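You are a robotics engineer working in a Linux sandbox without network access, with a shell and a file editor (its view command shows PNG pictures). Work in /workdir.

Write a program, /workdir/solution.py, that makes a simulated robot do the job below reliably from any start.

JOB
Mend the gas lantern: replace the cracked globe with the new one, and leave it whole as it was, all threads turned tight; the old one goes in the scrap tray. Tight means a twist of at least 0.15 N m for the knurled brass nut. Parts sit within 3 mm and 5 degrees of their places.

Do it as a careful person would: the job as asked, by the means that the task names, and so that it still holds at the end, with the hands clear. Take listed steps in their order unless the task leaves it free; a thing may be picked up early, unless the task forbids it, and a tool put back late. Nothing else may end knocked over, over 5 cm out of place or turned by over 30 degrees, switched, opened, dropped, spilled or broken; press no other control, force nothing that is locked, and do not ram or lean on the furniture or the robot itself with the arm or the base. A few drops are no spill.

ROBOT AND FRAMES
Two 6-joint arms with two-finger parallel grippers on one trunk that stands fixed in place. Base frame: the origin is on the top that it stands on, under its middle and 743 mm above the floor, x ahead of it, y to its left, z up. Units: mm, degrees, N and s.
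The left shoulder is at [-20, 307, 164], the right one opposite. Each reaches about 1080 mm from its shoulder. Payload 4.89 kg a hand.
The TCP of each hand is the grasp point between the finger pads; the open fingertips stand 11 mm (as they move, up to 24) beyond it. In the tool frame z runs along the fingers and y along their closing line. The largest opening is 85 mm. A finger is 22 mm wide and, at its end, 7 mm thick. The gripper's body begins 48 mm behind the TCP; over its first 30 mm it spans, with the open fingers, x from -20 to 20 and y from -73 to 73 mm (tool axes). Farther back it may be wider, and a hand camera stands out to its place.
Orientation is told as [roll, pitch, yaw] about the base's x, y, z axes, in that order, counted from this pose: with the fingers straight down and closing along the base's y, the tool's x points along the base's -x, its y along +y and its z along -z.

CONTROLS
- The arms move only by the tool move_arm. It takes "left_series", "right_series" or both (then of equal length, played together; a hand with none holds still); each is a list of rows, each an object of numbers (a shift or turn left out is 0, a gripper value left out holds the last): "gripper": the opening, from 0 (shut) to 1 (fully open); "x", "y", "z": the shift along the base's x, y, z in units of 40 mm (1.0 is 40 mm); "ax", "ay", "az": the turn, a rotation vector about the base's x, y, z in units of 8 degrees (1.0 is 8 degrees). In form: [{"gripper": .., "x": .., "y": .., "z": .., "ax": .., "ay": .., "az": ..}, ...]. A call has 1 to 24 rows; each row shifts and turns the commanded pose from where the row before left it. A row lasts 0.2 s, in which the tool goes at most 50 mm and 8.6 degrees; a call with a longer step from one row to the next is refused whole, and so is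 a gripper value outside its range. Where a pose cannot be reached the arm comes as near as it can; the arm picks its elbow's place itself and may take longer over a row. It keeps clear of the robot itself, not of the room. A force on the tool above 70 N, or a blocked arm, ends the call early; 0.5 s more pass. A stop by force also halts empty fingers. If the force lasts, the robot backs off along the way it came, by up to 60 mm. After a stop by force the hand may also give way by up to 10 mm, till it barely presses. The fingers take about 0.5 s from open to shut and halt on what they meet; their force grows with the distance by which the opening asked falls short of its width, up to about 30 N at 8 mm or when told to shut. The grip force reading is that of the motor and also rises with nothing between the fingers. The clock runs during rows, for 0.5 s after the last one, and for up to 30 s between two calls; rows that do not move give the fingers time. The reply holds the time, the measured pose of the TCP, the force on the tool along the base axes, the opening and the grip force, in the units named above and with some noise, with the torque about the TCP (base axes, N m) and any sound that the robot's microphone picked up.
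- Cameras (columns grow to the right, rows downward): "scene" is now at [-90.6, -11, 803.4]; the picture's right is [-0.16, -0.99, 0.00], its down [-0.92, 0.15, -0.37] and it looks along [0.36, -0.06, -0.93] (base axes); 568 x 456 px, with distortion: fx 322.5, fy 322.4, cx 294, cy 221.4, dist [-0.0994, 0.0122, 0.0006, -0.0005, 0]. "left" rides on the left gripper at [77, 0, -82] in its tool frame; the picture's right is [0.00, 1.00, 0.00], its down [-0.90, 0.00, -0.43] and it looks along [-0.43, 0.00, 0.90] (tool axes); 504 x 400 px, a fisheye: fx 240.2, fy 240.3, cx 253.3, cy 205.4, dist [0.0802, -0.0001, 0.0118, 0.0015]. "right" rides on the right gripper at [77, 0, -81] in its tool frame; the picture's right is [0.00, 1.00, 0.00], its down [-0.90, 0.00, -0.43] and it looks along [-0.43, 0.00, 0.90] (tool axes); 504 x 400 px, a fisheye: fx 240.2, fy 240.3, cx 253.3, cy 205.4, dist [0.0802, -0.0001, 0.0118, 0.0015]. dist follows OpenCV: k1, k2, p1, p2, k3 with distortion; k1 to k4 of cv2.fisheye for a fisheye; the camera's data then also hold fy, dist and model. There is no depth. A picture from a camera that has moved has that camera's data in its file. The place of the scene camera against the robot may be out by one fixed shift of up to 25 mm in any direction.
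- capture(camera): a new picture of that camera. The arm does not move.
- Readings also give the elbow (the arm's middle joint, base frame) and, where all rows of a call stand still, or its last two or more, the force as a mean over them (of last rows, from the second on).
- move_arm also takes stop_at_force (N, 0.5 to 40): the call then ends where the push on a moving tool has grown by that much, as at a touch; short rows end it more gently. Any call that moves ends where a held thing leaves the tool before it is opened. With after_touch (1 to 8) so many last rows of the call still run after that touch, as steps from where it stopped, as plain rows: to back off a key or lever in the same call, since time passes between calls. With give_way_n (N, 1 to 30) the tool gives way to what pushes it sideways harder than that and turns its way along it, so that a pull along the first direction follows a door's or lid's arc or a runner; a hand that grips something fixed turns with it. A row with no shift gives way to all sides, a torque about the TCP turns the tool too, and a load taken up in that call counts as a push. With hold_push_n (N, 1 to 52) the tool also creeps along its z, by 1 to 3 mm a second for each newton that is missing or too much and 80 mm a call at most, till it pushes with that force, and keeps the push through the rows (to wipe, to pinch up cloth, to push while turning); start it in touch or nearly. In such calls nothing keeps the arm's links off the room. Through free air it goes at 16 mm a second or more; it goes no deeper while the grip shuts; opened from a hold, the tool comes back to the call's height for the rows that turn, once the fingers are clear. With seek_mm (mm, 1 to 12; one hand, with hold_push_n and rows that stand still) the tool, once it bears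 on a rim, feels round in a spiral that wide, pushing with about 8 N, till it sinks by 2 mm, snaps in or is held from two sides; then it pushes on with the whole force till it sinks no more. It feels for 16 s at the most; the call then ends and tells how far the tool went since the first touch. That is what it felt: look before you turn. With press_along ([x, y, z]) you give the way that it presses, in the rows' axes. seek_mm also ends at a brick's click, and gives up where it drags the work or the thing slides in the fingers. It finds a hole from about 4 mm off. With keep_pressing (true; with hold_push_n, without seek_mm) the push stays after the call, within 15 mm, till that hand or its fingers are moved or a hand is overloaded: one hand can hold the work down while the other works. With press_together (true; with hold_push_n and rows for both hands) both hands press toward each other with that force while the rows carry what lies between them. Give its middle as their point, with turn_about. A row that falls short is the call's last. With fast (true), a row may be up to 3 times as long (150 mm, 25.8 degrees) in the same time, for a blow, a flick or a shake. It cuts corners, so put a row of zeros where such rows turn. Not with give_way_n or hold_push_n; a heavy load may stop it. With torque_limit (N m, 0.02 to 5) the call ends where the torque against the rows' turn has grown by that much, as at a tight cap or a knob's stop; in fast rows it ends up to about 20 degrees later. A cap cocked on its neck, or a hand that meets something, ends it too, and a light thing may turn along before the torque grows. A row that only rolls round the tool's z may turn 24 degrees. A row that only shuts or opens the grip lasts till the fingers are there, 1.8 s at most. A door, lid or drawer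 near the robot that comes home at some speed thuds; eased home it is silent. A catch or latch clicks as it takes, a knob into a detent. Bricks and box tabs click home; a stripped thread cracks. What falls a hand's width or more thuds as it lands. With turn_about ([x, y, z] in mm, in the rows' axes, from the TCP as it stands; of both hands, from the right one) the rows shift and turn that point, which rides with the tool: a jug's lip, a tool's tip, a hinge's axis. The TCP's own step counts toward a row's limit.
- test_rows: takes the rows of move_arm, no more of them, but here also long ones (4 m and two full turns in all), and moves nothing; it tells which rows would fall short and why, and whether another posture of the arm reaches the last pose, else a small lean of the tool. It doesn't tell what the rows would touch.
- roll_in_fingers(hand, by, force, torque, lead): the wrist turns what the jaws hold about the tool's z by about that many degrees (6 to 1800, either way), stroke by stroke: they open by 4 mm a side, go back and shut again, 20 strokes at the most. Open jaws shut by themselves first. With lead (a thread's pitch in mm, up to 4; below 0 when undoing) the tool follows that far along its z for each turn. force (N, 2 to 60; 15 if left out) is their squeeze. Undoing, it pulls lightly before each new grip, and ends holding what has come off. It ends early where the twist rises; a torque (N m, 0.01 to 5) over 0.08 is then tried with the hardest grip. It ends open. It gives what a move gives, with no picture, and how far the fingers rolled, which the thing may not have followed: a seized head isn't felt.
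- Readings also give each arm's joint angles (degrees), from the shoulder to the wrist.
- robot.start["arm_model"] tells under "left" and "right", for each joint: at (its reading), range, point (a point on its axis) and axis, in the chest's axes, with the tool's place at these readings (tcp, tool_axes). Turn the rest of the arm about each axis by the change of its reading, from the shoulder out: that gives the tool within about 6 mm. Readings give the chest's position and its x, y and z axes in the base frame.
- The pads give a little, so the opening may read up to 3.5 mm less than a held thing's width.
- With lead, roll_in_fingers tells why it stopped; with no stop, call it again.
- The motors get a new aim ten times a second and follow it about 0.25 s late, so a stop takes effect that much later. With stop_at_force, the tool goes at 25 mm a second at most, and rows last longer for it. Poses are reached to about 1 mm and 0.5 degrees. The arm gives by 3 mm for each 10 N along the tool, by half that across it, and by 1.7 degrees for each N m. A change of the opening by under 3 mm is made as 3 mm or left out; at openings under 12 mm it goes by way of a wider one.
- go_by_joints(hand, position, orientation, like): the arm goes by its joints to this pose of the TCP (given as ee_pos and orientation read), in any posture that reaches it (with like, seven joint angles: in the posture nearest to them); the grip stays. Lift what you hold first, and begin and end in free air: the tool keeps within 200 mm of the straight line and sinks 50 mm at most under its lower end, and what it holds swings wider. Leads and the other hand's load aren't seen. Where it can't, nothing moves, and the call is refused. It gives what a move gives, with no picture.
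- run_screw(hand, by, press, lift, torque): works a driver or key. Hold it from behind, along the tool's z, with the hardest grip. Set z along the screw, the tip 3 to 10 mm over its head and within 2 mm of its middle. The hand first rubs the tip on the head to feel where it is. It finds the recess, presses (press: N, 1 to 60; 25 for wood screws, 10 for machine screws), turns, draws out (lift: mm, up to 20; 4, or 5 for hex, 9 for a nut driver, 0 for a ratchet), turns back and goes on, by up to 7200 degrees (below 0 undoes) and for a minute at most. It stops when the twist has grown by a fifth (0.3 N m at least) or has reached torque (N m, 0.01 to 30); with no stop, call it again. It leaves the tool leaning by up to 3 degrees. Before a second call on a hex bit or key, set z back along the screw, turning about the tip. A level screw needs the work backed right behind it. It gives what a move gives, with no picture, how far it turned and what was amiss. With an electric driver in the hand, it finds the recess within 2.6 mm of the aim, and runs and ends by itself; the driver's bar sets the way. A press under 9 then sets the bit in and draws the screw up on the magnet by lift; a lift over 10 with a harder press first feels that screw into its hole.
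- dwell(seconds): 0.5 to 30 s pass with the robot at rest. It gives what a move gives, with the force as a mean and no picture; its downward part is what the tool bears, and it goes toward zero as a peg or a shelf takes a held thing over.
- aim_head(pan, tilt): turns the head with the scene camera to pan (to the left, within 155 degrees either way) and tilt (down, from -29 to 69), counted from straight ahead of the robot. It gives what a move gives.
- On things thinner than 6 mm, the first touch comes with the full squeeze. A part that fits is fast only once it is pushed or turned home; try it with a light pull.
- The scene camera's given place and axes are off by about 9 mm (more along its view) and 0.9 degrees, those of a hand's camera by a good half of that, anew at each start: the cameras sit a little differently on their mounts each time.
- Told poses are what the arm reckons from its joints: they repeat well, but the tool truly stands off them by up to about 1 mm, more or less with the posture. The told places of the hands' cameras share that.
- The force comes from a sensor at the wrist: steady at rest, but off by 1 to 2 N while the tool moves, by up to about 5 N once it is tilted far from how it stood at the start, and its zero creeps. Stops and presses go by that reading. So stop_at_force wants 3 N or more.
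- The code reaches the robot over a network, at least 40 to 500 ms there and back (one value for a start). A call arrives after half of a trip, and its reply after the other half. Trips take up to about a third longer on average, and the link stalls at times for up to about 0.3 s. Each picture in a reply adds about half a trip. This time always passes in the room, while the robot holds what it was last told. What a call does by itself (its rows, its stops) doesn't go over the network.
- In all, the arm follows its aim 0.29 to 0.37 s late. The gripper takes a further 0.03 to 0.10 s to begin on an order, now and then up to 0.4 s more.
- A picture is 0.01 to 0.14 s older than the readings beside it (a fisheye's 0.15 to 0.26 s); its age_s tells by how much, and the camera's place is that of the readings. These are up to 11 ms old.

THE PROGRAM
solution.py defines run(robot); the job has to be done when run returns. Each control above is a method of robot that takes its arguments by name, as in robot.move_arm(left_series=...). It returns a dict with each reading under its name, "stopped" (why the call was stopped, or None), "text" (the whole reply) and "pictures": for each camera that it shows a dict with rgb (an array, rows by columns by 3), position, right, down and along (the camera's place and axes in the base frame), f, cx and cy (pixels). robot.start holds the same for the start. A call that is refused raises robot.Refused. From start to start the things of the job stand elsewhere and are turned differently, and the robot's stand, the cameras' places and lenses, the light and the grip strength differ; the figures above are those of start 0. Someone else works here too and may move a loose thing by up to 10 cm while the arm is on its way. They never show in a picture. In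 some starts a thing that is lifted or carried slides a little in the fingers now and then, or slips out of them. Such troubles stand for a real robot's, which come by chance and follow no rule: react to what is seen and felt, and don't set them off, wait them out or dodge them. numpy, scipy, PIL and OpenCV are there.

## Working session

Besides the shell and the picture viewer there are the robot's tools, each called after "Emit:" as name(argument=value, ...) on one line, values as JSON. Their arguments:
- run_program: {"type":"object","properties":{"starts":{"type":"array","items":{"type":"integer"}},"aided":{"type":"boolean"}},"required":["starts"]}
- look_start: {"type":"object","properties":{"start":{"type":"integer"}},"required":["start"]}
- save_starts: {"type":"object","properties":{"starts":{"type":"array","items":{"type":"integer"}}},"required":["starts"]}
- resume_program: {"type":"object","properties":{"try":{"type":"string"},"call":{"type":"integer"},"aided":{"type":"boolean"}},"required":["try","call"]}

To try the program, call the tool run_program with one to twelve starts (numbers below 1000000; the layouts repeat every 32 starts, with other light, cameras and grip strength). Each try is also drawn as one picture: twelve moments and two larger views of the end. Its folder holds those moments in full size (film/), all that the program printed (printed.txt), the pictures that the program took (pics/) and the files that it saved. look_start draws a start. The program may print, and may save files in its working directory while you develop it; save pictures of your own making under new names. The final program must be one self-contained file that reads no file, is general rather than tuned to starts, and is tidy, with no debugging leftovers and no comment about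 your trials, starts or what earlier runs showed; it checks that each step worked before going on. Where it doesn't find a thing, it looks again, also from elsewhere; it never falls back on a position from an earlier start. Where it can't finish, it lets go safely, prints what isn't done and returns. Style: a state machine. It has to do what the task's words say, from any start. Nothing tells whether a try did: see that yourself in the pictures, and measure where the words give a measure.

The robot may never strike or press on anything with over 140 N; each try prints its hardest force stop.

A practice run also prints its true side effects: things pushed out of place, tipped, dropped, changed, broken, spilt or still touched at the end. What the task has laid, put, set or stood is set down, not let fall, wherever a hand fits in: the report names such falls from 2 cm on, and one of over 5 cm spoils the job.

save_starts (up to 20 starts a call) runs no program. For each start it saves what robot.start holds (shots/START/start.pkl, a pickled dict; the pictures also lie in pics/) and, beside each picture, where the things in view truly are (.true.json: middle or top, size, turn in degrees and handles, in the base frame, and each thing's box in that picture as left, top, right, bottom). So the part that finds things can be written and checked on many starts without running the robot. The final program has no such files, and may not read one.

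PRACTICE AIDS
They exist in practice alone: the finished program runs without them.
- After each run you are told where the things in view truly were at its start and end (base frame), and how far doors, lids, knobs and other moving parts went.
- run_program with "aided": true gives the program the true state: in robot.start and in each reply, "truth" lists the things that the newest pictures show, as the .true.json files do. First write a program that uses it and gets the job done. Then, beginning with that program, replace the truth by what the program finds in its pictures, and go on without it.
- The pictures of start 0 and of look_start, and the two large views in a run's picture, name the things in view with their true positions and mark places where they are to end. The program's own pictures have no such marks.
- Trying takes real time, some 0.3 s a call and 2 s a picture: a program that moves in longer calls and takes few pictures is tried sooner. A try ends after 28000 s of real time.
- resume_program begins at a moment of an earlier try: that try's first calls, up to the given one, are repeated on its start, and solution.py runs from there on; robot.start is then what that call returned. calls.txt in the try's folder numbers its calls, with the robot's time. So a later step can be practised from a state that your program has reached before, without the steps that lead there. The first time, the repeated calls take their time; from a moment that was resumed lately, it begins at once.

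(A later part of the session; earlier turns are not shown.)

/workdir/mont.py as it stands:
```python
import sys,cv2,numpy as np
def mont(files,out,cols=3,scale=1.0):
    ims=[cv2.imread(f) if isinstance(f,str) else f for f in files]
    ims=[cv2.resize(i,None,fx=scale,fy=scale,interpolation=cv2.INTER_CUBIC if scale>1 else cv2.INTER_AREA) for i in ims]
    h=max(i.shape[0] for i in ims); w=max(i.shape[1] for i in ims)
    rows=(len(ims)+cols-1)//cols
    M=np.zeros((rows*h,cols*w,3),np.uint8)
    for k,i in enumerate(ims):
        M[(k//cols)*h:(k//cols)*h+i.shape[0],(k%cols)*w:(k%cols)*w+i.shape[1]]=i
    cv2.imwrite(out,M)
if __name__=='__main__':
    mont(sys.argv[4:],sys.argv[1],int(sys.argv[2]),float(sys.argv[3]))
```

```bash
cd /workdir; for s in 4 6 7 11 20; do echo == $s; python3 - <<E
import json,glob,pickle
T={}
for f in glob.glob('shots/$s/pics/*.true.json'):
    for t in json.load(open(f))['things']: T[t['name']]=t
for t in T.values():
    t.pop('box',None); print(t)
d=pickle.load(open('shots/$s/start.pkl','rb'))
print(d['arm_model']['left']['point'][0], d['arm_model']['right']['point'][0], d['chest position'])
E
done
python3 mont.py tmp/m1.png 3 1 $(for i in 38 11 20 27 31 28 12 13 22; do echo shots/$i/pics/000_scene.png; done)
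```

```text
== 4
{'name': 'gas lantern tank', 'centre': [149.0, -59.0, 103.0], 'size': [118.0, 118.0, 214.0], 'yaw': 139.0, 'tilt': 0, 'foot_top_z': [-4.0, 210.0]}
{'name': 'new globe', 'centre': [231.0, -328.0, 35.0], 'size': [58.0, 57.0, 70.0], 'yaw': -102.0, 'tilt': 9, 'foot_top_z': [-5.0, 75.0]}
{'name': 'lantern hood', 'centre': [149.0, -59.0, 177.0], 'size': [96.0, 94.0, 42.0], 'yaw': 139.0, 'tilt': 0, 'foot_top_z': [156.0, 198.0]}
{'name': 'knurled brass nut', 'centre': [149.0, -59.0, 207.0], 'size': [28.0, 28.0, 18.0], 'yaw': 139.0, 'tilt': 0, 'foot_top_z': [198.0, 216.0]}
{'name': 'cracked globe', 'centre': [149.0, -59.0, 129.0], 'size': [58.0, 57.0, 70.0], 'yaw': 139.0, 'tilt': 0, 'foot_top_z': [94.0, 164.0]}
{'name': 'lantern scrap', 'top': [241.0, 265.0, 0.0], 'size': [134.0, 134.0], 'yaw': 123.0}
{'name': 'spare globe board', 'centre': [299.0, -315.0, -1.0], 'size': [110.0, 110.0, 6.0], 'yaw': 73.0, 'tilt': 0, 'foot_top_z': [-4.0, 2.0]}
[60.0, 420.0, 0.0] [60.0, -420.0, 0.0] [-0.0, -0.1, 164.0]
== 6
{'name': 'gas lantern tank', 'centre': [178.0, -46.0, 104.0], 'size': [118.0, 118.0, 214.0], 'yaw': -73.0, 'tilt': 0, 'foot_top_z': [-3.0, 211.0]}
{'name': 'new globe', 'centre': [66.0, 197.0, 38.0], 'size': [58.0, 57.0, 70.0], 'yaw': -141.0, 'tilt': 0, 'foot_top_z': [3.0, 73.0]}
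{'name': 'lantern hood', 'centre': [178.0, -46.0, 178.0], 'size': [96.0, 94.0, 42.0], 'yaw': -73.0, 'tilt': 0, 'foot_top_z': [157.0, 199.0]}
{'name': 'knurled brass nut', 'centre': [178.0, -46.0, 208.0], 'size': [28.0, 28.0, 18.0], 'yaw': -73.0, 'tilt': 0, 'foot_top_z': [199.0, 217.0]}
{'name': 'cracked globe', 'centre': [178.0, -46.0, 130.0], 'size': [58.0, 57.0, 70.0], 'yaw': -73.0, 'tilt': 0, 'foot_top_z': [95.0, 165.0]}
{'name': 'lantern scrap', 'top': [30.0, -265.0, 1.0], 'size': [134.0, 134.0], 'yaw': -92.0}
{'name': 'lantern leaflet', 'centre': [461.0, 103.0, 129.0], 'size': [420.0, 193.0, 265.0], 'yaw': -65.0, 'tilt': 0, 'foot_top_z': [-3.0, 262.0]}
{'name': 'keep carton short first flap', 'centre': [828.0, 35.0, 210.0], 'handles': [[804.0, 33.0, 254.0]], 'moves': 'turns', 'axis': [0.12, -0.99, 0.0], 'pivot': [858.0, 39.0, 159.0], 'now': 120.0, 'shut_open': [0.0, 190.0]}
[60.0, 420.0, 0.0] [60.0, -420.0, 0.0] [0.0, 0.1, 164.0]
== 7
{'name': 'gas lantern tank', 'centre': [342.0, -23.0, 103.0], 'size': [118.0, 118.0, 214.0], 'yaw': 83.0, 'tilt': 0, 'foot_top_z': [-5.0, 210.0]}
{'name': 'new globe', 'centre': [203.0, -180.0, 36.0], 'size': [58.0, 57.0, 70.0], 'yaw': -106.0, 'tilt': 0, 'foot_top_z': [1.0, 71.0]}
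{'name': 'lantern hood', 'centre': [342.0, -23.0, 176.0], 'size': [96.0, 94.0, 42.0], 'yaw': 83.0, 'tilt': 0, 'foot_top_z': [155.0, 197.0]}
{'name': 'knurled brass nut', 'centre': [342.0, -23.0, 206.0], 'size': [28.0, 28.0, 18.0], 'yaw': 83.0, 'tilt': 0, 'foot_top_z': [197.0, 215.0]}
{'name': 'cracked globe', 'centre': [342.0, -23.0, 128.0], 'size': [58.0, 57.0, 70.0], 'yaw': 83.0, 'tilt': 0, 'foot_top_z': [93.0, 163.0]}
{'name': 'lantern scrap', 'top': [496.0, 166.0, -1.0], 'size': [134.0, 134.0], 'yaw': 77.0}
{'name': 'scrap tray', 'centre': [496.0, 166.0, 9.0], 'size': [140.0, 140.0, 28.0], 'yaw': 77.0, 'tilt': 0, 'foot_top_z': [-5.0, 23.0]}
{'name': 'lantern leaflet', 'centre': [234.0, 297.0, 128.0], 'size': [420.0, 193.0, 265.0], 'yaw': 52.0, 'tilt': 0, 'foot_top_z': [-5.0, 261.0]}
[60.0, 420.0, 0.0] [60.0, -420.0, 0.0] [0.0, 0.2, 163.9]
== 11
{'name': 'gas lantern tank', 'centre': [144.0, 27.0, 105.0], 'size': [118.0, 118.0, 214.0], 'yaw': -126.0, 'tilt': 0, 'foot_top_z': [-2.0, 212.0]}
{'name': 'new globe', 'centre': [37.0, 217.0, 36.0], 'size': [58.0, 57.0, 70.0], 'yaw': -173.0, 'tilt': 8, 'foot_top_z': [-3.0, 76.0]}
{'name': 'lantern hood', 'centre': [144.0, 27.0, 179.0], 'size': [96.0, 94.0, 42.0], 'yaw': -126.0, 'tilt': 0, 'foot_top_z': [158.0, 200.0]}
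{'name': 'knurled brass nut', 'centre': [144.0, 27.0, 209.0], 'size': [28.0, 28.0, 18.0], 'yaw': -126.0, 'tilt': 0, 'foot_top_z': [200.0, 218.0]}
{'name': 'cracked globe', 'centre': [144.0, 27.0, 131.0], 'size': [58.0, 57.0, 70.0], 'yaw': -126.0, 'tilt': 0, 'foot_top_z': [96.0, 166.0]}
{'name': 'lantern scrap', 'top': [-2.0, -256.0, 2.0], 'size': [134.0, 134.0], 'yaw': -62.0}
{'name': 'lantern leaflet', 'centre': [453.0, -9.0, 131.0], 'size': [420.0, 193.0, 265.0], 'yaw': -82.0, 'tilt': 0, 'foot_top_z': [-2.0, 263.0]}
{'name': 'keep carton short first flap', 'centre': [793.0, -8.0, 212.0], 'handles': [[768.0, -9.0, 255.0]], 'moves': 'turns', 'axis': [0.03, -1.0, 0.0], 'pivot': [823.0, -8.0, 160.0], 'now': 120.0, 'shut_open': [0.0, 190.0]}
[60.0, 420.0, 0.0] [60.0, -420.0, 0.0] [0.0, -0.0, 163.9]
== 20
{'name': 'gas lantern tank', 'centre': [274.0, -24.0, 104.0], 'size': [118.0, 118.0, 214.0], 'yaw': 95.0, 'tilt': 0, 'foot_top_z': [-3.0, 212.0]}
{'name': 'new globe', 'centre': [505.0, -183.0, 36.0], 'size': [58.0, 57.0, 70.0], 'yaw': 72.0, 'tilt': 9, 'foot_top_z': [-5.0, 77.0]}
{'name': 'lantern hood', 'centre': [274.0, -24.0, 178.0], 'size': [96.0, 94.0, 42.0], 'yaw': 95.0, 'tilt': 0, 'foot_top_z': [157.0, 199.0]}
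{'name': 'knurled brass nut', 'centre': [274.0, -24.0, 208.0], 'size': [28.0, 28.0, 18.0], 'yaw': 95.0, 'tilt': 0, 'foot_top_z': [199.0, 217.0]}
{'name': 'cracked globe', 'centre': [274.0, -24.0, 130.0], 'size': [58.0, 57.0, 70.0], 'yaw': 95.0, 'tilt': 0, 'foot_top_z': [95.0, 165.0]}
{'name': 'lantern scrap', 'top': [104.0, 203.0, 1.0], 'size': [134.0, 134.0], 'yaw': 142.0}
{'name': 'lantern leaflet', 'centre': [173.0, -260.0, 130.0], 'size': [420.0, 193.0, 265.0], 'yaw': 130.0, 'tilt': 0, 'foot_top_z': [-3.0, 263.0]}
{'name': 'spare globe board', 'centre': [494.0, -112.0, 0.0], 'size': [110.0, 110.0, 6.0], 'yaw': 129.0, 'tilt': 180, 'foot_top_z': [-3.0, 3.0]}
[60.0, 420.0, 0.0] [60.0, -420.0, 0.0] [-0.1, 0.1, 164.0]
```

View /workdir/tmp/m1.png

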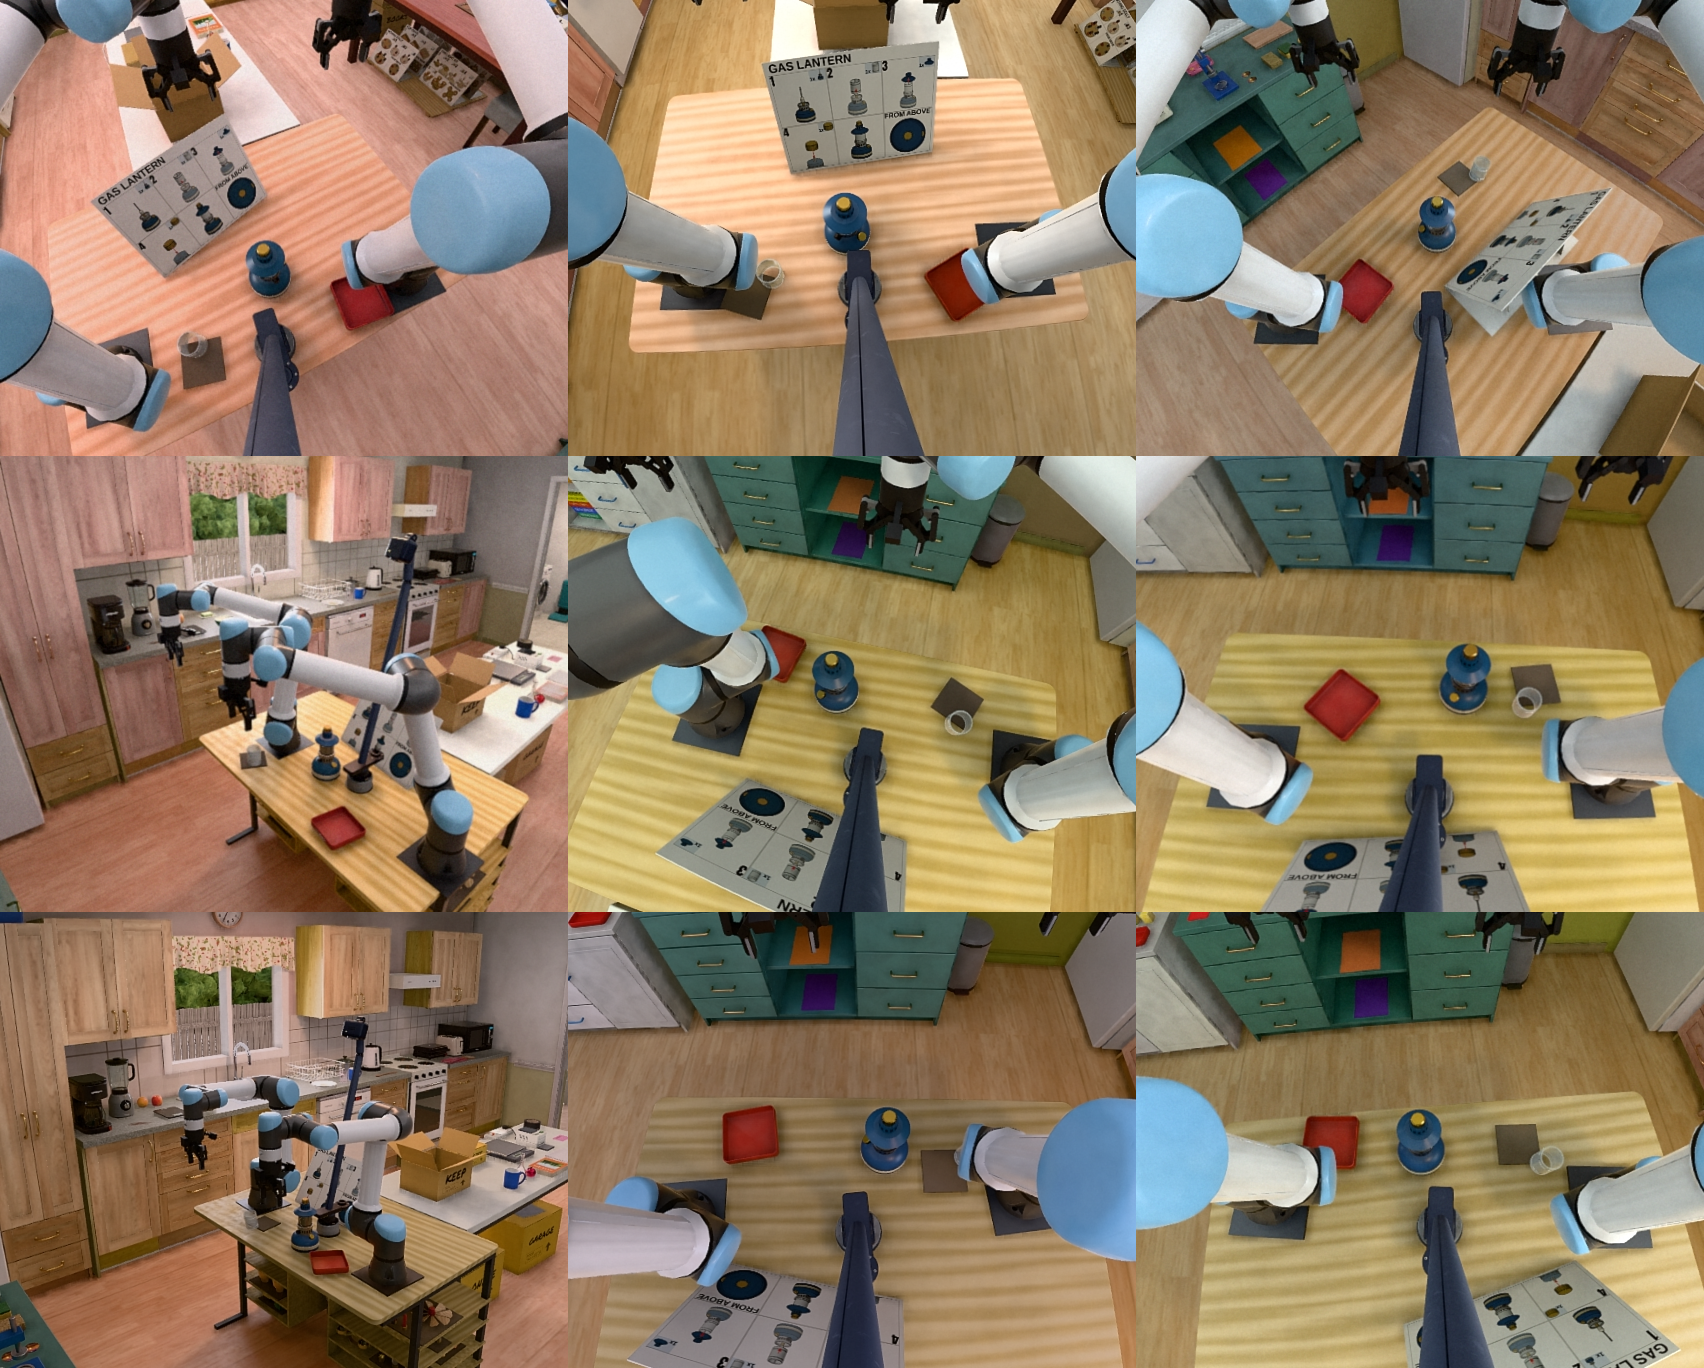

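```bash
mkdir -p /workdir/dev; cd /workdir; cat > dev/base.py <<'E'
import math, time, pickle
import numpy as np, cv2
from scipy.spatial.transform import Rotation as Rot
DOWN = np.diag([-1.0, 1.0, -1.0])
def rz(a): return Rot.from_euler('z', a, degrees=True).as_matrix()
def ori2R(o): return Rot.from_euler('xyz', o, degrees=True).as_matrix() @ DOWN
def R2ori(R): return Rot.from_matrix(R @ DOWN).as_euler('xyz', degrees=True)
class Bot:
    def __init__(s, robot):
        s.r = robot; s.last = dict(robot.start); s.truth = {}; s.n=0
        s.note(robot.start)
    def note(s, rep):
        s.last.update(rep)
        for t in rep.get('truth', []) or []:
            s.truth[t['name']] = t
        return rep
    def pos(s, h): return np.array(s.last[h + '_ee_pos'], float)
    def R(s, h): return ori2R(s.last[h + '_orientation'])
    def show(s, h, tag=''):
        l = s.last
        print(tag, 't', l['t'], 'p', l[h+'_ee_pos'], 'o', l[h+'_orientation'], 'F', l[h+'_wrist_force'], 'T', l[h+'_torque'], 'w', l[h+'_gripper_width'], l[h+'_gripper_force'], 'stop', l.get('stopped'))
    def rows(s, d, rv=(0,0,0), step=35, astep=7, grip=None):
        d = np.array(d, float); rv = np.array(rv, float)
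        n = max(1, int(math.ceil(max(np.linalg.norm(d) / step, np.linalg.norm(rv) / astep))))
        row = dict(zip(('x','y','z','ax','ay','az'), [float(v) for v in np.r_[d / 40 / n, rv / 8 / n]]))
        if grip is not None: row['gripper'] = grip / 85
        return [dict(row) for _ in range(n)]
    def play(s, h, rows, **kw):
        for i in range(0, len(rows), 24):
            rep = s.note(s.r.move_arm(**{h + '_series': rows[i:i+24]}, **kw))
            if rep['stopped']: break
        return rep
    def rel(s, h, d, rv=(0,0,0), step=35, astep=7, grip=None, **kw):
        return s.play(h, s.rows(d, rv, step, astep, grip), **kw)
    def to(s, h, p, R=None, **kw):
        rv = (0,0,0) if R is None else Rot.from_matrix(R @ s.R(h).T).as_rotvec(degrees=True)
        return s.rel(h, np.array(p, float) - s.pos(h), rv, **kw)
    def grip(s, h, w, n=2):
        return s.play(h, [{'gripper': w / 85}] + [{}] * n)
    def cap(s, c):
        rep = s.note(s.r.capture(camera=c))
        return rep['pictures'][c]
E
cat > dev/e1.py <<'E'
def run(robot):
    import os,sys
    print(os.getcwd(), os.listdir('.'), sys.version, [m for m in dir(robot) if not m.startswith('_')])
    b = Bot(robot)
    print(robot.start.get('truth'))
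    L = np.array(b.truth['knurled brass nut']['centre'])
    h='right'
    print(b.rel('left',(-50,350,50))['text'])
    b.to(h,(330,-20,400)); b.show(h)
    b.to(h,(330,-20,330),ori2R((0,-10,0))); b.show(h)
    r=robot.capture(camera=h); print(r.keys(), r['text'])
    b.to(h,(330,-20,230),ori2R((0,-20,0))); b.show(h); b.cap(h)
    b.to(h,(300,-20,350),ori2R((0,0,90))); b.show(h)
    b.to(h,L+(0,0,150),ori2R((0,0,90))); b.show(h); b.cap(h)
    b.to(h,L+(0,0,50)); b.show(h); b.cap(h)
    b.to(h,L+(0,-120,50)); b.show(h); b.cap(h)
    b.to(h,L+(0,-100,-50),ori2R((0,-30,90))); b.show(h); b.cap(h)
    r=b.to(h,L+(0,-85,-70),ori2R((0,-60,90))); b.show(h); b.cap(h)
    print(r.keys(), r['text'])
    r=robot.test_rows(right_series=[{'y':-2,'z':3},{'y':-6},{'y':-3,'z':-5}]); print(r)
E
cat dev/base.py dev/e1.py > solution.py
```

```text
(no output)
```

Emit:
run_program(starts=[11], aided=true)

```text
start 11: the program ran to its end; ended at 24 s after 18 calls; force stops 0; side effects: none; picture: runs/004_start11/film.png
truly, at the start (base frame, mm): gas lantern tank middle [144.0, 27.0, 105.0], turned -126.0 degrees; new globe middle [37.0, 217.0, 36.0], turned -173.0 degrees; lantern hood middle [144.0, 27.0, 179.0], turned -126.0 degrees; knurled brass nut middle [144.0, 27.0, 209.0], turned -126.0 degrees; cracked globe middle [144.0, 27.0, 131.0], turned -126.0 degrees; lantern scrap top [-2.0, -256.0, 2.0], turned -62.0 degrees; lantern leaflet middle [453.0, -9.0, 131.0], turned -82.0 degrees; keep carton short first flap middle [793.0, -8.0, 212.0], turned to 120.0 degrees (shut 0.0, open 190.0)
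truly, at the end (base frame, mm): gas lantern tank middle [144.0, 27.0, 105.0], turned -126.0 degrees; new globe middle [37.0, 217.0, 36.0], turned -173.0 degrees; lantern hood middle [144.0, 27.0, 179.0], turned -126.0 degrees; knurled brass nut middle [144.0, 27.0, 209.0], turned -126.0 degrees; cracked globe middle [144.0, 27.0, 131.0], turned -126.0 degrees; lantern scrap top [-2.0, -256.0, 2.0], turned -62.0 degrees; scrap tray middle [-2.0, -256.0, 12.0], turned -62.0 degrees; lantern leaflet middle [453.0, -9.0, 131.0], turned -82.0 degrees; spare globe board middle [-2.0, 284.0, 1.0], turned -107.0 degrees
truly, parts that move: keep carton short first flap turns from 0 (shut) to 190 (open) degrees: 120 at the start, 120 to 120 on the way, 120 at the end
t_wrist_force: [0.3, 0.4, -0.3]
left_torque: [-0.06, 0.05, 0.01]
left_gripper_width: 85.2
left_gripper_force: 0.1
left_joint angles: [-42.3, -8.6, 0.0, 81.3, 72.6, 90.0, -42.3]
left_elbow: [18.0, 372.2, 583.9]
right_ee_pos: [144.3, -68.3, 152.7]
right_orientation: [0.3, -39.8, 89.6]
right_wrist_force: [0.2, -0.5, -1.1]
right_torque: [0.15, -0.06, 0.06]
right_gripper_width: 85.2
right_gripper_force: 0.0
right_joint angles: [28.1, -39.0, 0.0, 158.3, 140.8, 55.7, -54.9]
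right_elbow: [-178.9, -540.0, 494.1]
right hand out of reach, approached as far as the arm can: row 3 (row 3: the arm would meet the robot's body; short by 5.0 mm and 6.0 degrees)
right joints allow a turn about the tool's z of: [230.0, -120.0]
chest position: [0.0, -0.0, 163.9]
chest axes: [[1.0, 0.0, 0.0], [0.0, 1.0, 0.0], [0.0, 0.0, 1.0]]
head pan, tilt: [-1.8, 71.0]
{'stopped': None, 'text': "right hand would fall short: row 2, 3 (row 2: the arm can't take that pose from this posture; short by 227.0 mm and 0.0 degrees; no clear posture reaches the last pose from here)", 'right hand would fall short': "row 2, 3 (row 2: the arm can't take that pose from this posture; short by 227.0 mm and 0.0 degrees; no clear posture reaches the last pose from here)", 'truth': [{'name': 'gas lantern tank', 'centre': [144.0, 27.0, 105.0], 'size': [118.0, 118.0, 214.0], 'yaw': -126.0, 'tilt': 0, 'foot_top_z': [-2.0, 212.0]}, {'name': 'new globe', 'centre': [37.0, 217.0, 36.0], 'size': [58.0, 57.0, 70.0], 'yaw': -173.0, 'tilt': 8, 'foot_top_z': [-3.0, 76.0]}, {'name': 'lantern hood', 'centre': [144.0, 27.0, 179.0], 'size': [96.0, 94.0, 42.0], 'yaw': -126.0, 'tilt': 0, 'foot_top_z': [158.0, 200.0]}, {'name': 'knurled brass nut', 'centre': [144.0, 27.0, 209.0], 'size': [28.0, 28.0, 18.0], 'yaw': -126.0, 'tilt': 0, 'foot_top_z': [200.0, 218.0]}, {'name': 'cracked globe', 'centre': [144.0, 27.0, 131.0], 'size': [58.0, 57.0, 70.0], 'yaw': -126.0, 'tilt': 0, 'foot_top_z': [96.0, 166.0]}, {'name': 'lantern scrap', 'top': [-2.0, -256.0, 2.0], 'size': [134.0, 134.0], 'yaw': -62.0}, {'name': 'scrap tray', 'centre': [-2.0, -256.0, 12.0], 'size': [140.0, 140.0, 28.0], 'yaw': -62.0, 'tilt': 0, 'foot_top_z': [-2.0, 26.0]}, {'name': 'lantern leaflet', 'centre': [453.0, -9.0, 131.0], 'size': [420.0, 193.0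, 265.0], 'yaw': -82.0, 'tilt': 0, 'foot_top_z': [-2.0, 263.0]}, {'name': 'spare globe board', 'centre': [-2.0, 284.0, 1.0], 'size': [110.0, 110.0, 6.0], 'yaw': -107.0, 'tilt': 0, 'foot_top_z': [-2.0, 4.0]}], 'pictures': {}}
```

```bash
cd /workdir/runs/004_start11; ls . pics film; cut -c1-420 printed.txt | grep -v -E '^(left|right|chest|head)_?' | head -40; cut -c1-150 calls.txt | head -5; cd /workdir; python3 mont.py tmp/m1.png 3 1.2 $(ls runs/004_start11/pics/*right.png | tail -7 | sed -n '2,7p')
```

```text
.:
calls.txt
film
film.png
pics
printed.txt
solution.py

film:
00_0s.png
01_0s.png
02_6s.png
03_6s.png
04_12s.png
05_12s.png
06_19s.png
07_19s.png
08_24s.png
09_24s.png
10_24s.png
11_24s.png

pics:
000_left.json
000_left.png
000_right.json
000_right.png
000_scene.json
000_scene.png
005_right.json
005_right.png
007_right.json
007_right.png
011_right.json
011_right.png
013_right.json
013_right.png
016_right.json
016_right.png
018_right.json
018_right.png
020_right.json
020_right.png
/workdir/runs/004_start11 ['.link', 'solution.py', 'printed.txt', 'pics'] 3.13.15 (main, Aug  5 2026, 12:25:43) [GCC 15.3.0] ['Refused', 'start']
[{'name': 'gas lantern tank', 'centre': [144.0, 27.0, 105.0], 'size': [118.0, 118.0, 214.0], 'yaw': -126.0, 'tilt': 0, 'foot_top_z': [-2.0, 212.0]}, {'name': 'new globe', 'centre': [37.0, 217.0, 36.0], 'size': [58.0, 57.0, 70.0], 'yaw': -173.0, 'tilt': 8, 'foot_top_z': [-3.0, 76.0]}, {'name': 'lantern hood', 'centre': [144.0, 27.0, 179.0], 'size': [96.0, 94.0, 42.0], 'yaw': -126.0, 'tilt': 0, 'foot_top_z': [158.0, 20
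t: 3.0
 t 4.9 p [329.4, -19.6, 400.5] o [-0.3, -0.1, 0.3] F [0.0, -0.1, -0.5] T [0.02, 0.0, 0.0] w 85.2 0.0 stop None
 t 6.4 p [330.5, -20.3, 329.2] o [0.1, -9.7, -0.1] F [-0.5, -0.4, -0.4] T [0.06, -0.07, 0.03] w 85.2 0.1 stop None
dict_keys(['stopped', 'text', 'taken', 'truth', 'pictures']) taken
 t 8.4 p [329.8, -19.9, 230.5] o [0.1, -20.0, -0.1] F [-0.6, 0.5, -0.1] T [-0.09, -0.09, -0.01] w 85.2 0.1 stop None
 t 12.5 p [300.4, -19.4, 349.1] o [0.1, 0.1, 90.3] F [0.3, -0.5, -0.5] T [0.1, 0.05, 0.0] w 85.2 0.1 stop None
 t 14.4 p [143.6, 26.6, 359.6] o [-0.2, 0.1, 90.2] F [0.1, -0.1, 0.0] T [0.01, 0.04, 0.02] w 85.2 0.0 stop None
 t 16.4 p [144.6, 26.8, 258.6] o [0.0, 0.1, 90.2] F [-0.1, -0.2, 0.3] T [0.03, -0.01, 0.01] w 85.2 0.0 stop None
 t 18.5 p [143.7, -93.2, 259.1] o [0.0, -0.2, 90.2] F [0.1, 0.1, -0.3] T [-0.02, 0.04, 0.02] w 85.2 0.1 stop None
 t 20.9 p [144.0, -72.8, 159.2] o [-0.1, -29.9, 89.9] F [0.2, -0.3, -1.2] T [0.11, -0.04, 0.05] w 85.2 0.0 stop None
 t 22.9 p [144.3, -68.3, 152.7] o [0.3, -39.8, 89.6] F [0.2, -0.5, -1.1] T [0.15, -0.06, 0.06] w 85.2 0.0 stop None
dict_keys(['stopped', 'text', 't', 'left_ee_pos', 'left_orientation', 'left_wrist_force', 'left_torque', 'left_gripper_width', 'left_gripper_force', 'left_joint angles', 'left_elbow', 'right_ee_pos', 'right_orientation', 'right_wrist_force', 'right_torque', 'right_gripper_width', 'right_gripper_force', 'right_joint angles', 'right_elbow', 'right hand out of reach, approached as far as the arm can', "right joints allo
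{'stopped': None, 'text': "right hand would fall short: row 2, 3 (row 2: the arm can't take that pose from this posture; short by 227.0 mm and 0.0 degrees; no clear posture reaches the last pose from here)", 'right hand would fall short': "row 2, 3 (row 2: the arm can't take that pose from this posture; short by 227.0 mm and 0.0 degrees; no clear posture reaches the last pose from here)", 'truth': [{'name': 'gas lant
1 3.0 s move_arm
2 4.9 s move_arm
3 6.4 s move_arm
4 6.7 s capture
5 8.4 s move_arm
```

View /workdir/tmp/m1.png

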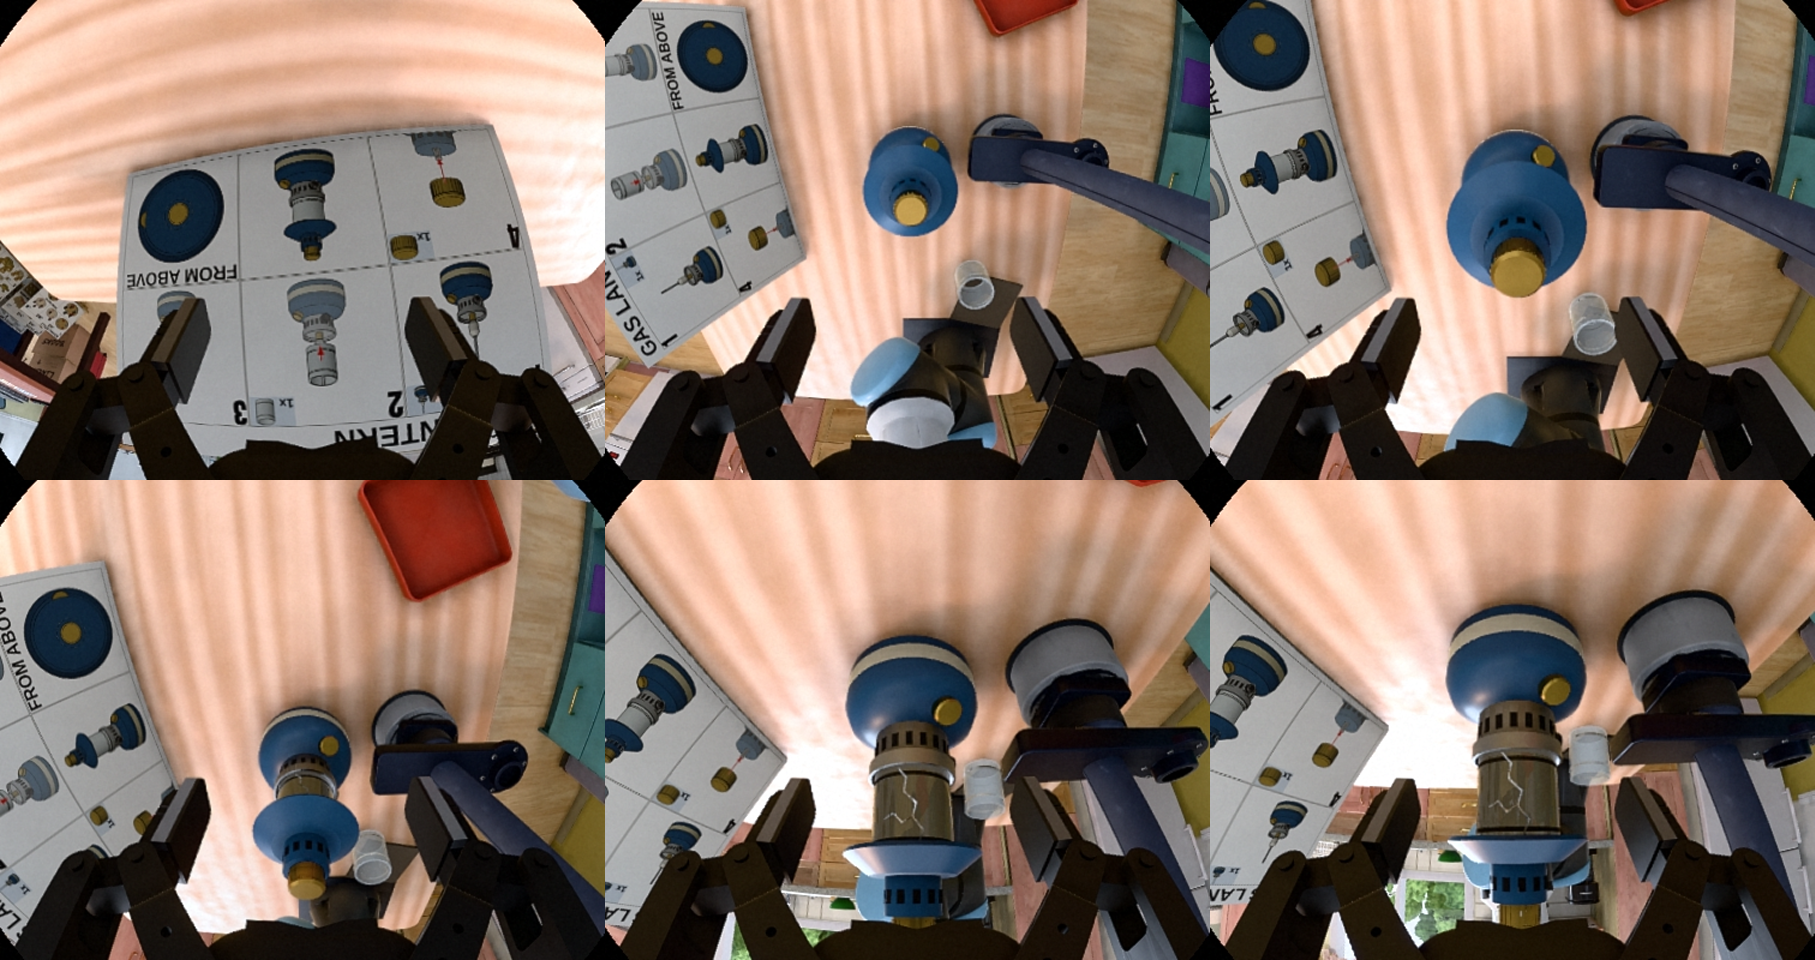

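```bash
cd /workdir; python3 - <<'E'
import cv2,numpy as np
from mont import mont
a=cv2.rotate(cv2.imread('runs/004_start11/pics/005_right.png'),cv2.ROTATE_180)[20:250,110:400]
b=cv2.rotate(cv2.imread('runs/004_start11/pics/020_right.png'),cv2.ROTATE_180)[30:310,110:350]
c=cv2.imread('runs/004_start11/film/11_24s.png'); print(c.shape)
mont([cv2.resize(a,None,fx=3,fy=3,interpolation=cv2.INTER_CUBIC),cv2.resize(b,None,fx=2.6,fy=2.6,interpolation=cv2.INTER_CUBIC)],'tmp/m1.png',2,1)
print(cv2.imread('runs/004_start11/film.png').shape)
E
```

```text
(400, 640, 3)
(1000, 1280, 3)
```

View /workdir/tmp/m1.png

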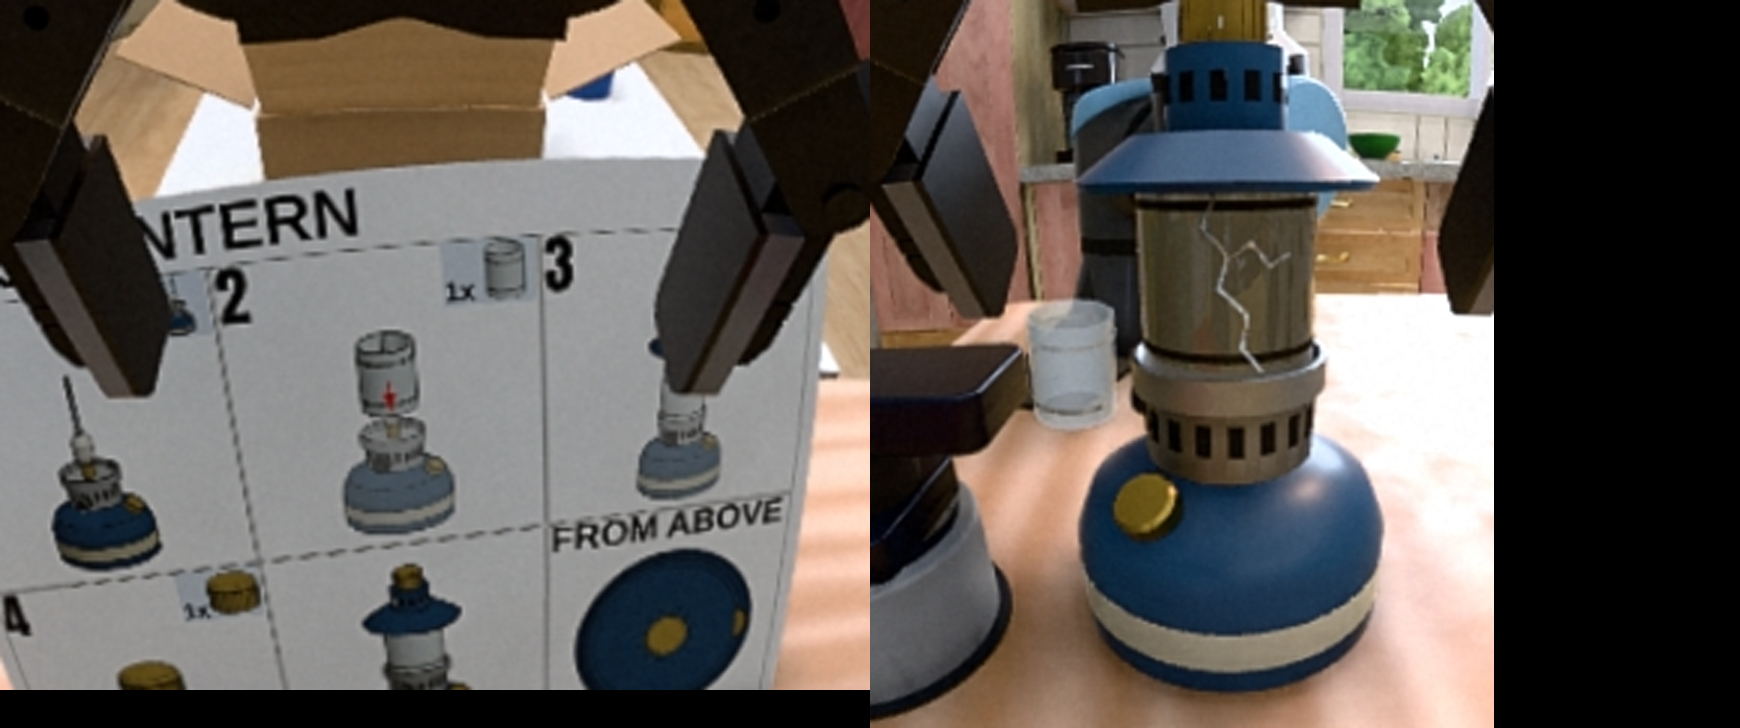

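View /workdir/runs/004_start11/film.png

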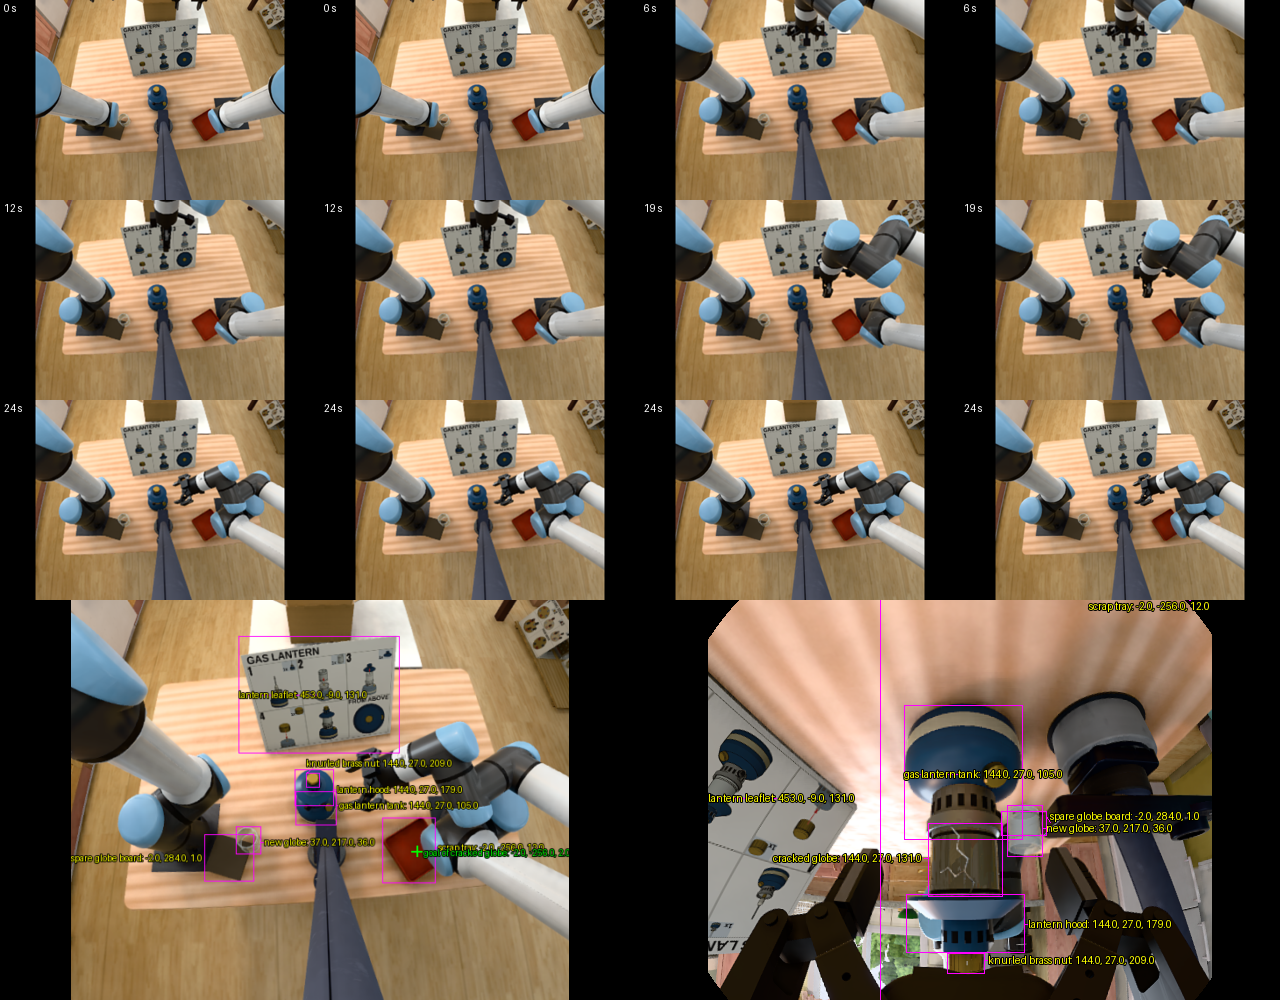

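```bash
cd /workdir; cat >> dev/base.py <<'E'
    def tr(s, *names):
        for n in names:
            for k,t in s.truth.items():
                if n in k: print('   truth', k, t.get('centre',t.get('top')), t.get('yaw'), t.get('tilt'))
    def extra(s, rep):
        s.note(rep)
        print('   ', {k:v for k,v in rep.items() if not (k.startswith(('left_','right_','chest','head')) or k in ('text','truth','pictures'))})
E
cat > dev/e1.py <<'E'
def run(robot):
    b = Bot(robot)
    L = np.array(b.truth['knurled brass nut']['centre']); L[2]=b.truth['gas lantern tank']['foot_top_z'][0]
    h='right'
    b.rel('left',(-50,350,50))
    b.to(h,(300,-20,380),ori2R((0,0,135))); b.show(h)
    b.to(h,L+(0,0,270)); b.show(h); b.cap(h)
    b.grip(h,45)
    b.to(h,L+(0,0,229),step=10); b.show(h); b.cap(h)
    b.to(h,L+(0,0,229),step=10); b.show(h)
    b.grip(h,0,4); b.show(h,'grip'); b.cap(h); b.tr('tank','nut','hood')
    b.grip(h,40,4); b.show(h,'open')
    for i in range(8):
        r=robot.roll_in_fingers(hand=h,by=-180,force=30,lead=-1.5); b.extra(r); b.show(h,'roll'); b.cap(h); b.tr('tank','nut','hood')
        if r[h+'_gripper_width']<30: break
E
cat dev/base.py dev/e1.py > solution.py
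```

```text
(no output)
```

Emit:
run_program(starts=[1], aided=true)

```text
start 1: the program ran to its end; ended at 246 s after 27 calls; force stops 0; side effects: none; picture: runs/005_start1/film.png
truly, at the start (base frame, mm): gas lantern tank middle [151.0, -11.0, 106.0], turned 156.0 degrees; new globe middle [267.0, -309.0, 40.0], turned 149.0 degrees; lantern hood middle [151.0, -11.0, 180.0], turned 156.0 degrees; knurled brass nut middle [151.0, -11.0, 210.0], turned 156.0 degrees; cracked globe middle [151.0, -11.0, 132.0], turned 156.0 degrees; lantern scrap top [174.0, 209.0, 3.0], turned 92.0 degrees
truly, at the end (base frame, mm): gas lantern tank middle [150.0, -15.0, 106.0], turned -96.0 degrees; new globe middle [267.0, -309.0, 40.0], turned 149.0 degrees; lantern hood middle [149.0, -15.0, 180.0], turned -99.0 degrees; knurled brass nut middle [150.0, -15.0, 213.0], turned 120.0 degrees; cracked globe middle [149.0, -15.0, 132.0], turned -98.0 degrees; lantern scrap top [174.0, 209.0, 3.0], turned 92.0 degrees; scrap tray middle [174.0, 209.0, 13.0], turned 92.0 degrees; lantern leaflet middle [-213.0, -164.0, 132.0], turned 103.0 degrees; spare globe board middle [259.0, -350.0, 2.0], turned 92.0 degrees
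 None, 't': 68.1, 'fingers rolled': -180.0, 'strokes': 3}
roll t 68.1 p [151.1, -13.2, 228.3] o [-0.1, -0.3, -165.4] F [-0.2, 0.6, -0.1] T [-0.09, -0.04, 0.0] w 42.0 0.1 stop None
   truth gas lantern tank [151.0, -13.0, 106.0] 133.0 0
   truth knurled brass nut [151.0, -13.0, 210.0] 139.0 0
   truth lantern hood [151.0, -13.0, 180.0] 130.0 0
    {'stopped': None, 't': 99.2, 'fingers rolled': -180.0, 'strokes': 3}
roll t 99.2 p [151.4, -13.4, 229.2] o [0.1, -0.4, -165.4] F [0.1, 0.2, 0.3] T [-0.02, 0.0, 0.0] w 42.4 0.1 stop None
   truth gas lantern tank [150.0, -14.0, 106.0] -97.0 0
   truth knurled brass nut [150.0, -14.0, 210.0] -57.0 0
   truth lantern hood [150.0, -14.0, 180.0] -100.0 0
    {'stopped': None, 't': 128.3, 'fingers rolled': -180.0, 'strokes': 3}
roll t 128.3 p [150.7, -14.2, 229.2] o [0.4, -0.2, -165.3] F [-0.2, 0.8, 0.6] T [-0.1, -0.06, -0.01] w 41.2 0.0 stop None
   truth gas lantern tank [150.0, -15.0, 106.0] -96.0 0
   truth knurled brass nut [150.0, -15.0, 211.0] 122.0 0
   truth lantern hood [150.0, -15.0, 180.0] -99.0 0
    {'stopped': None, 't': 157.3, 'fingers rolled': -180.0, 'strokes': 3}
roll t 157.3 p [150.5, -14.4, 229.6] o [0.1, 0.2, -165.1] F [0.6, 0.2, 0.2] T [-0.04, 0.06, -0.03] w 41.2 0.2 stop None
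   truth gas lantern tank [150.0, -15.0, 106.0] -96.0 0
   truth knurled brass nut [150.0, -15.0, 211.0] -58.0 0
   truth lantern hood [150.0, -15.0, 180.0] -99.0 0
    {'stopped': None, 't': 186.1, 'fingers rolled': -180.0, 'strokes': 3}
roll t 186.1 p [150.4, -14.5, 230.1] o [-0.1, 0.4, -165.2] F [-0.3, 0.3, 0.3] T [-0.05, -0.04, -0.02] w 41.6 0.1 stop None
   truth gas lantern tank [150.0, -15.0, 106.0] -96.0 0
   truth knurled brass nut [150.0, -15.0, 212.0] 121.0 0
   truth lantern hood [150.0, -15.0, 180.0] -99.0 0
    {'stopped': None, 't': 215.9, 'fingers rolled': -180.0, 'strokes': 3}
roll t 215.9 p [150.5, -14.6, 230.6] o [-0.5, 0.4, -165.4] F [0.2, 0.8, 0.2] T [-0.1, 0.03, 0.0] w 41.6 0.1 stop None
   truth gas lantern tank [150.0, -15.0, 106.0] -96.0 0
   truth knurled brass nut [150.0, -15.0, 212.0] -59.0 0
   truth lantern hood [149.0, -15.0, 180.0] -99.0 0
    {'stopped': None, 't': 245.9, 'fingers rolled': -180.0, 'strokes': 3}
roll t 245.9 p [150.5, -14.4, 231.0] o [-0.4, 0.1, -165.6] F [-0.3, 0.3, 0.3] T [-0.03, -0.07, 0.0] w 41.6 0.0 stop None
   truth gas lantern tank [150.0, -15.0, 106.0] -96.0 0
   truth knurled brass nut [150.0, -15.0, 213.0] 120.0 0
   truth lantern hood [149.0, -15.0, 180.0] -99.0 0
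```

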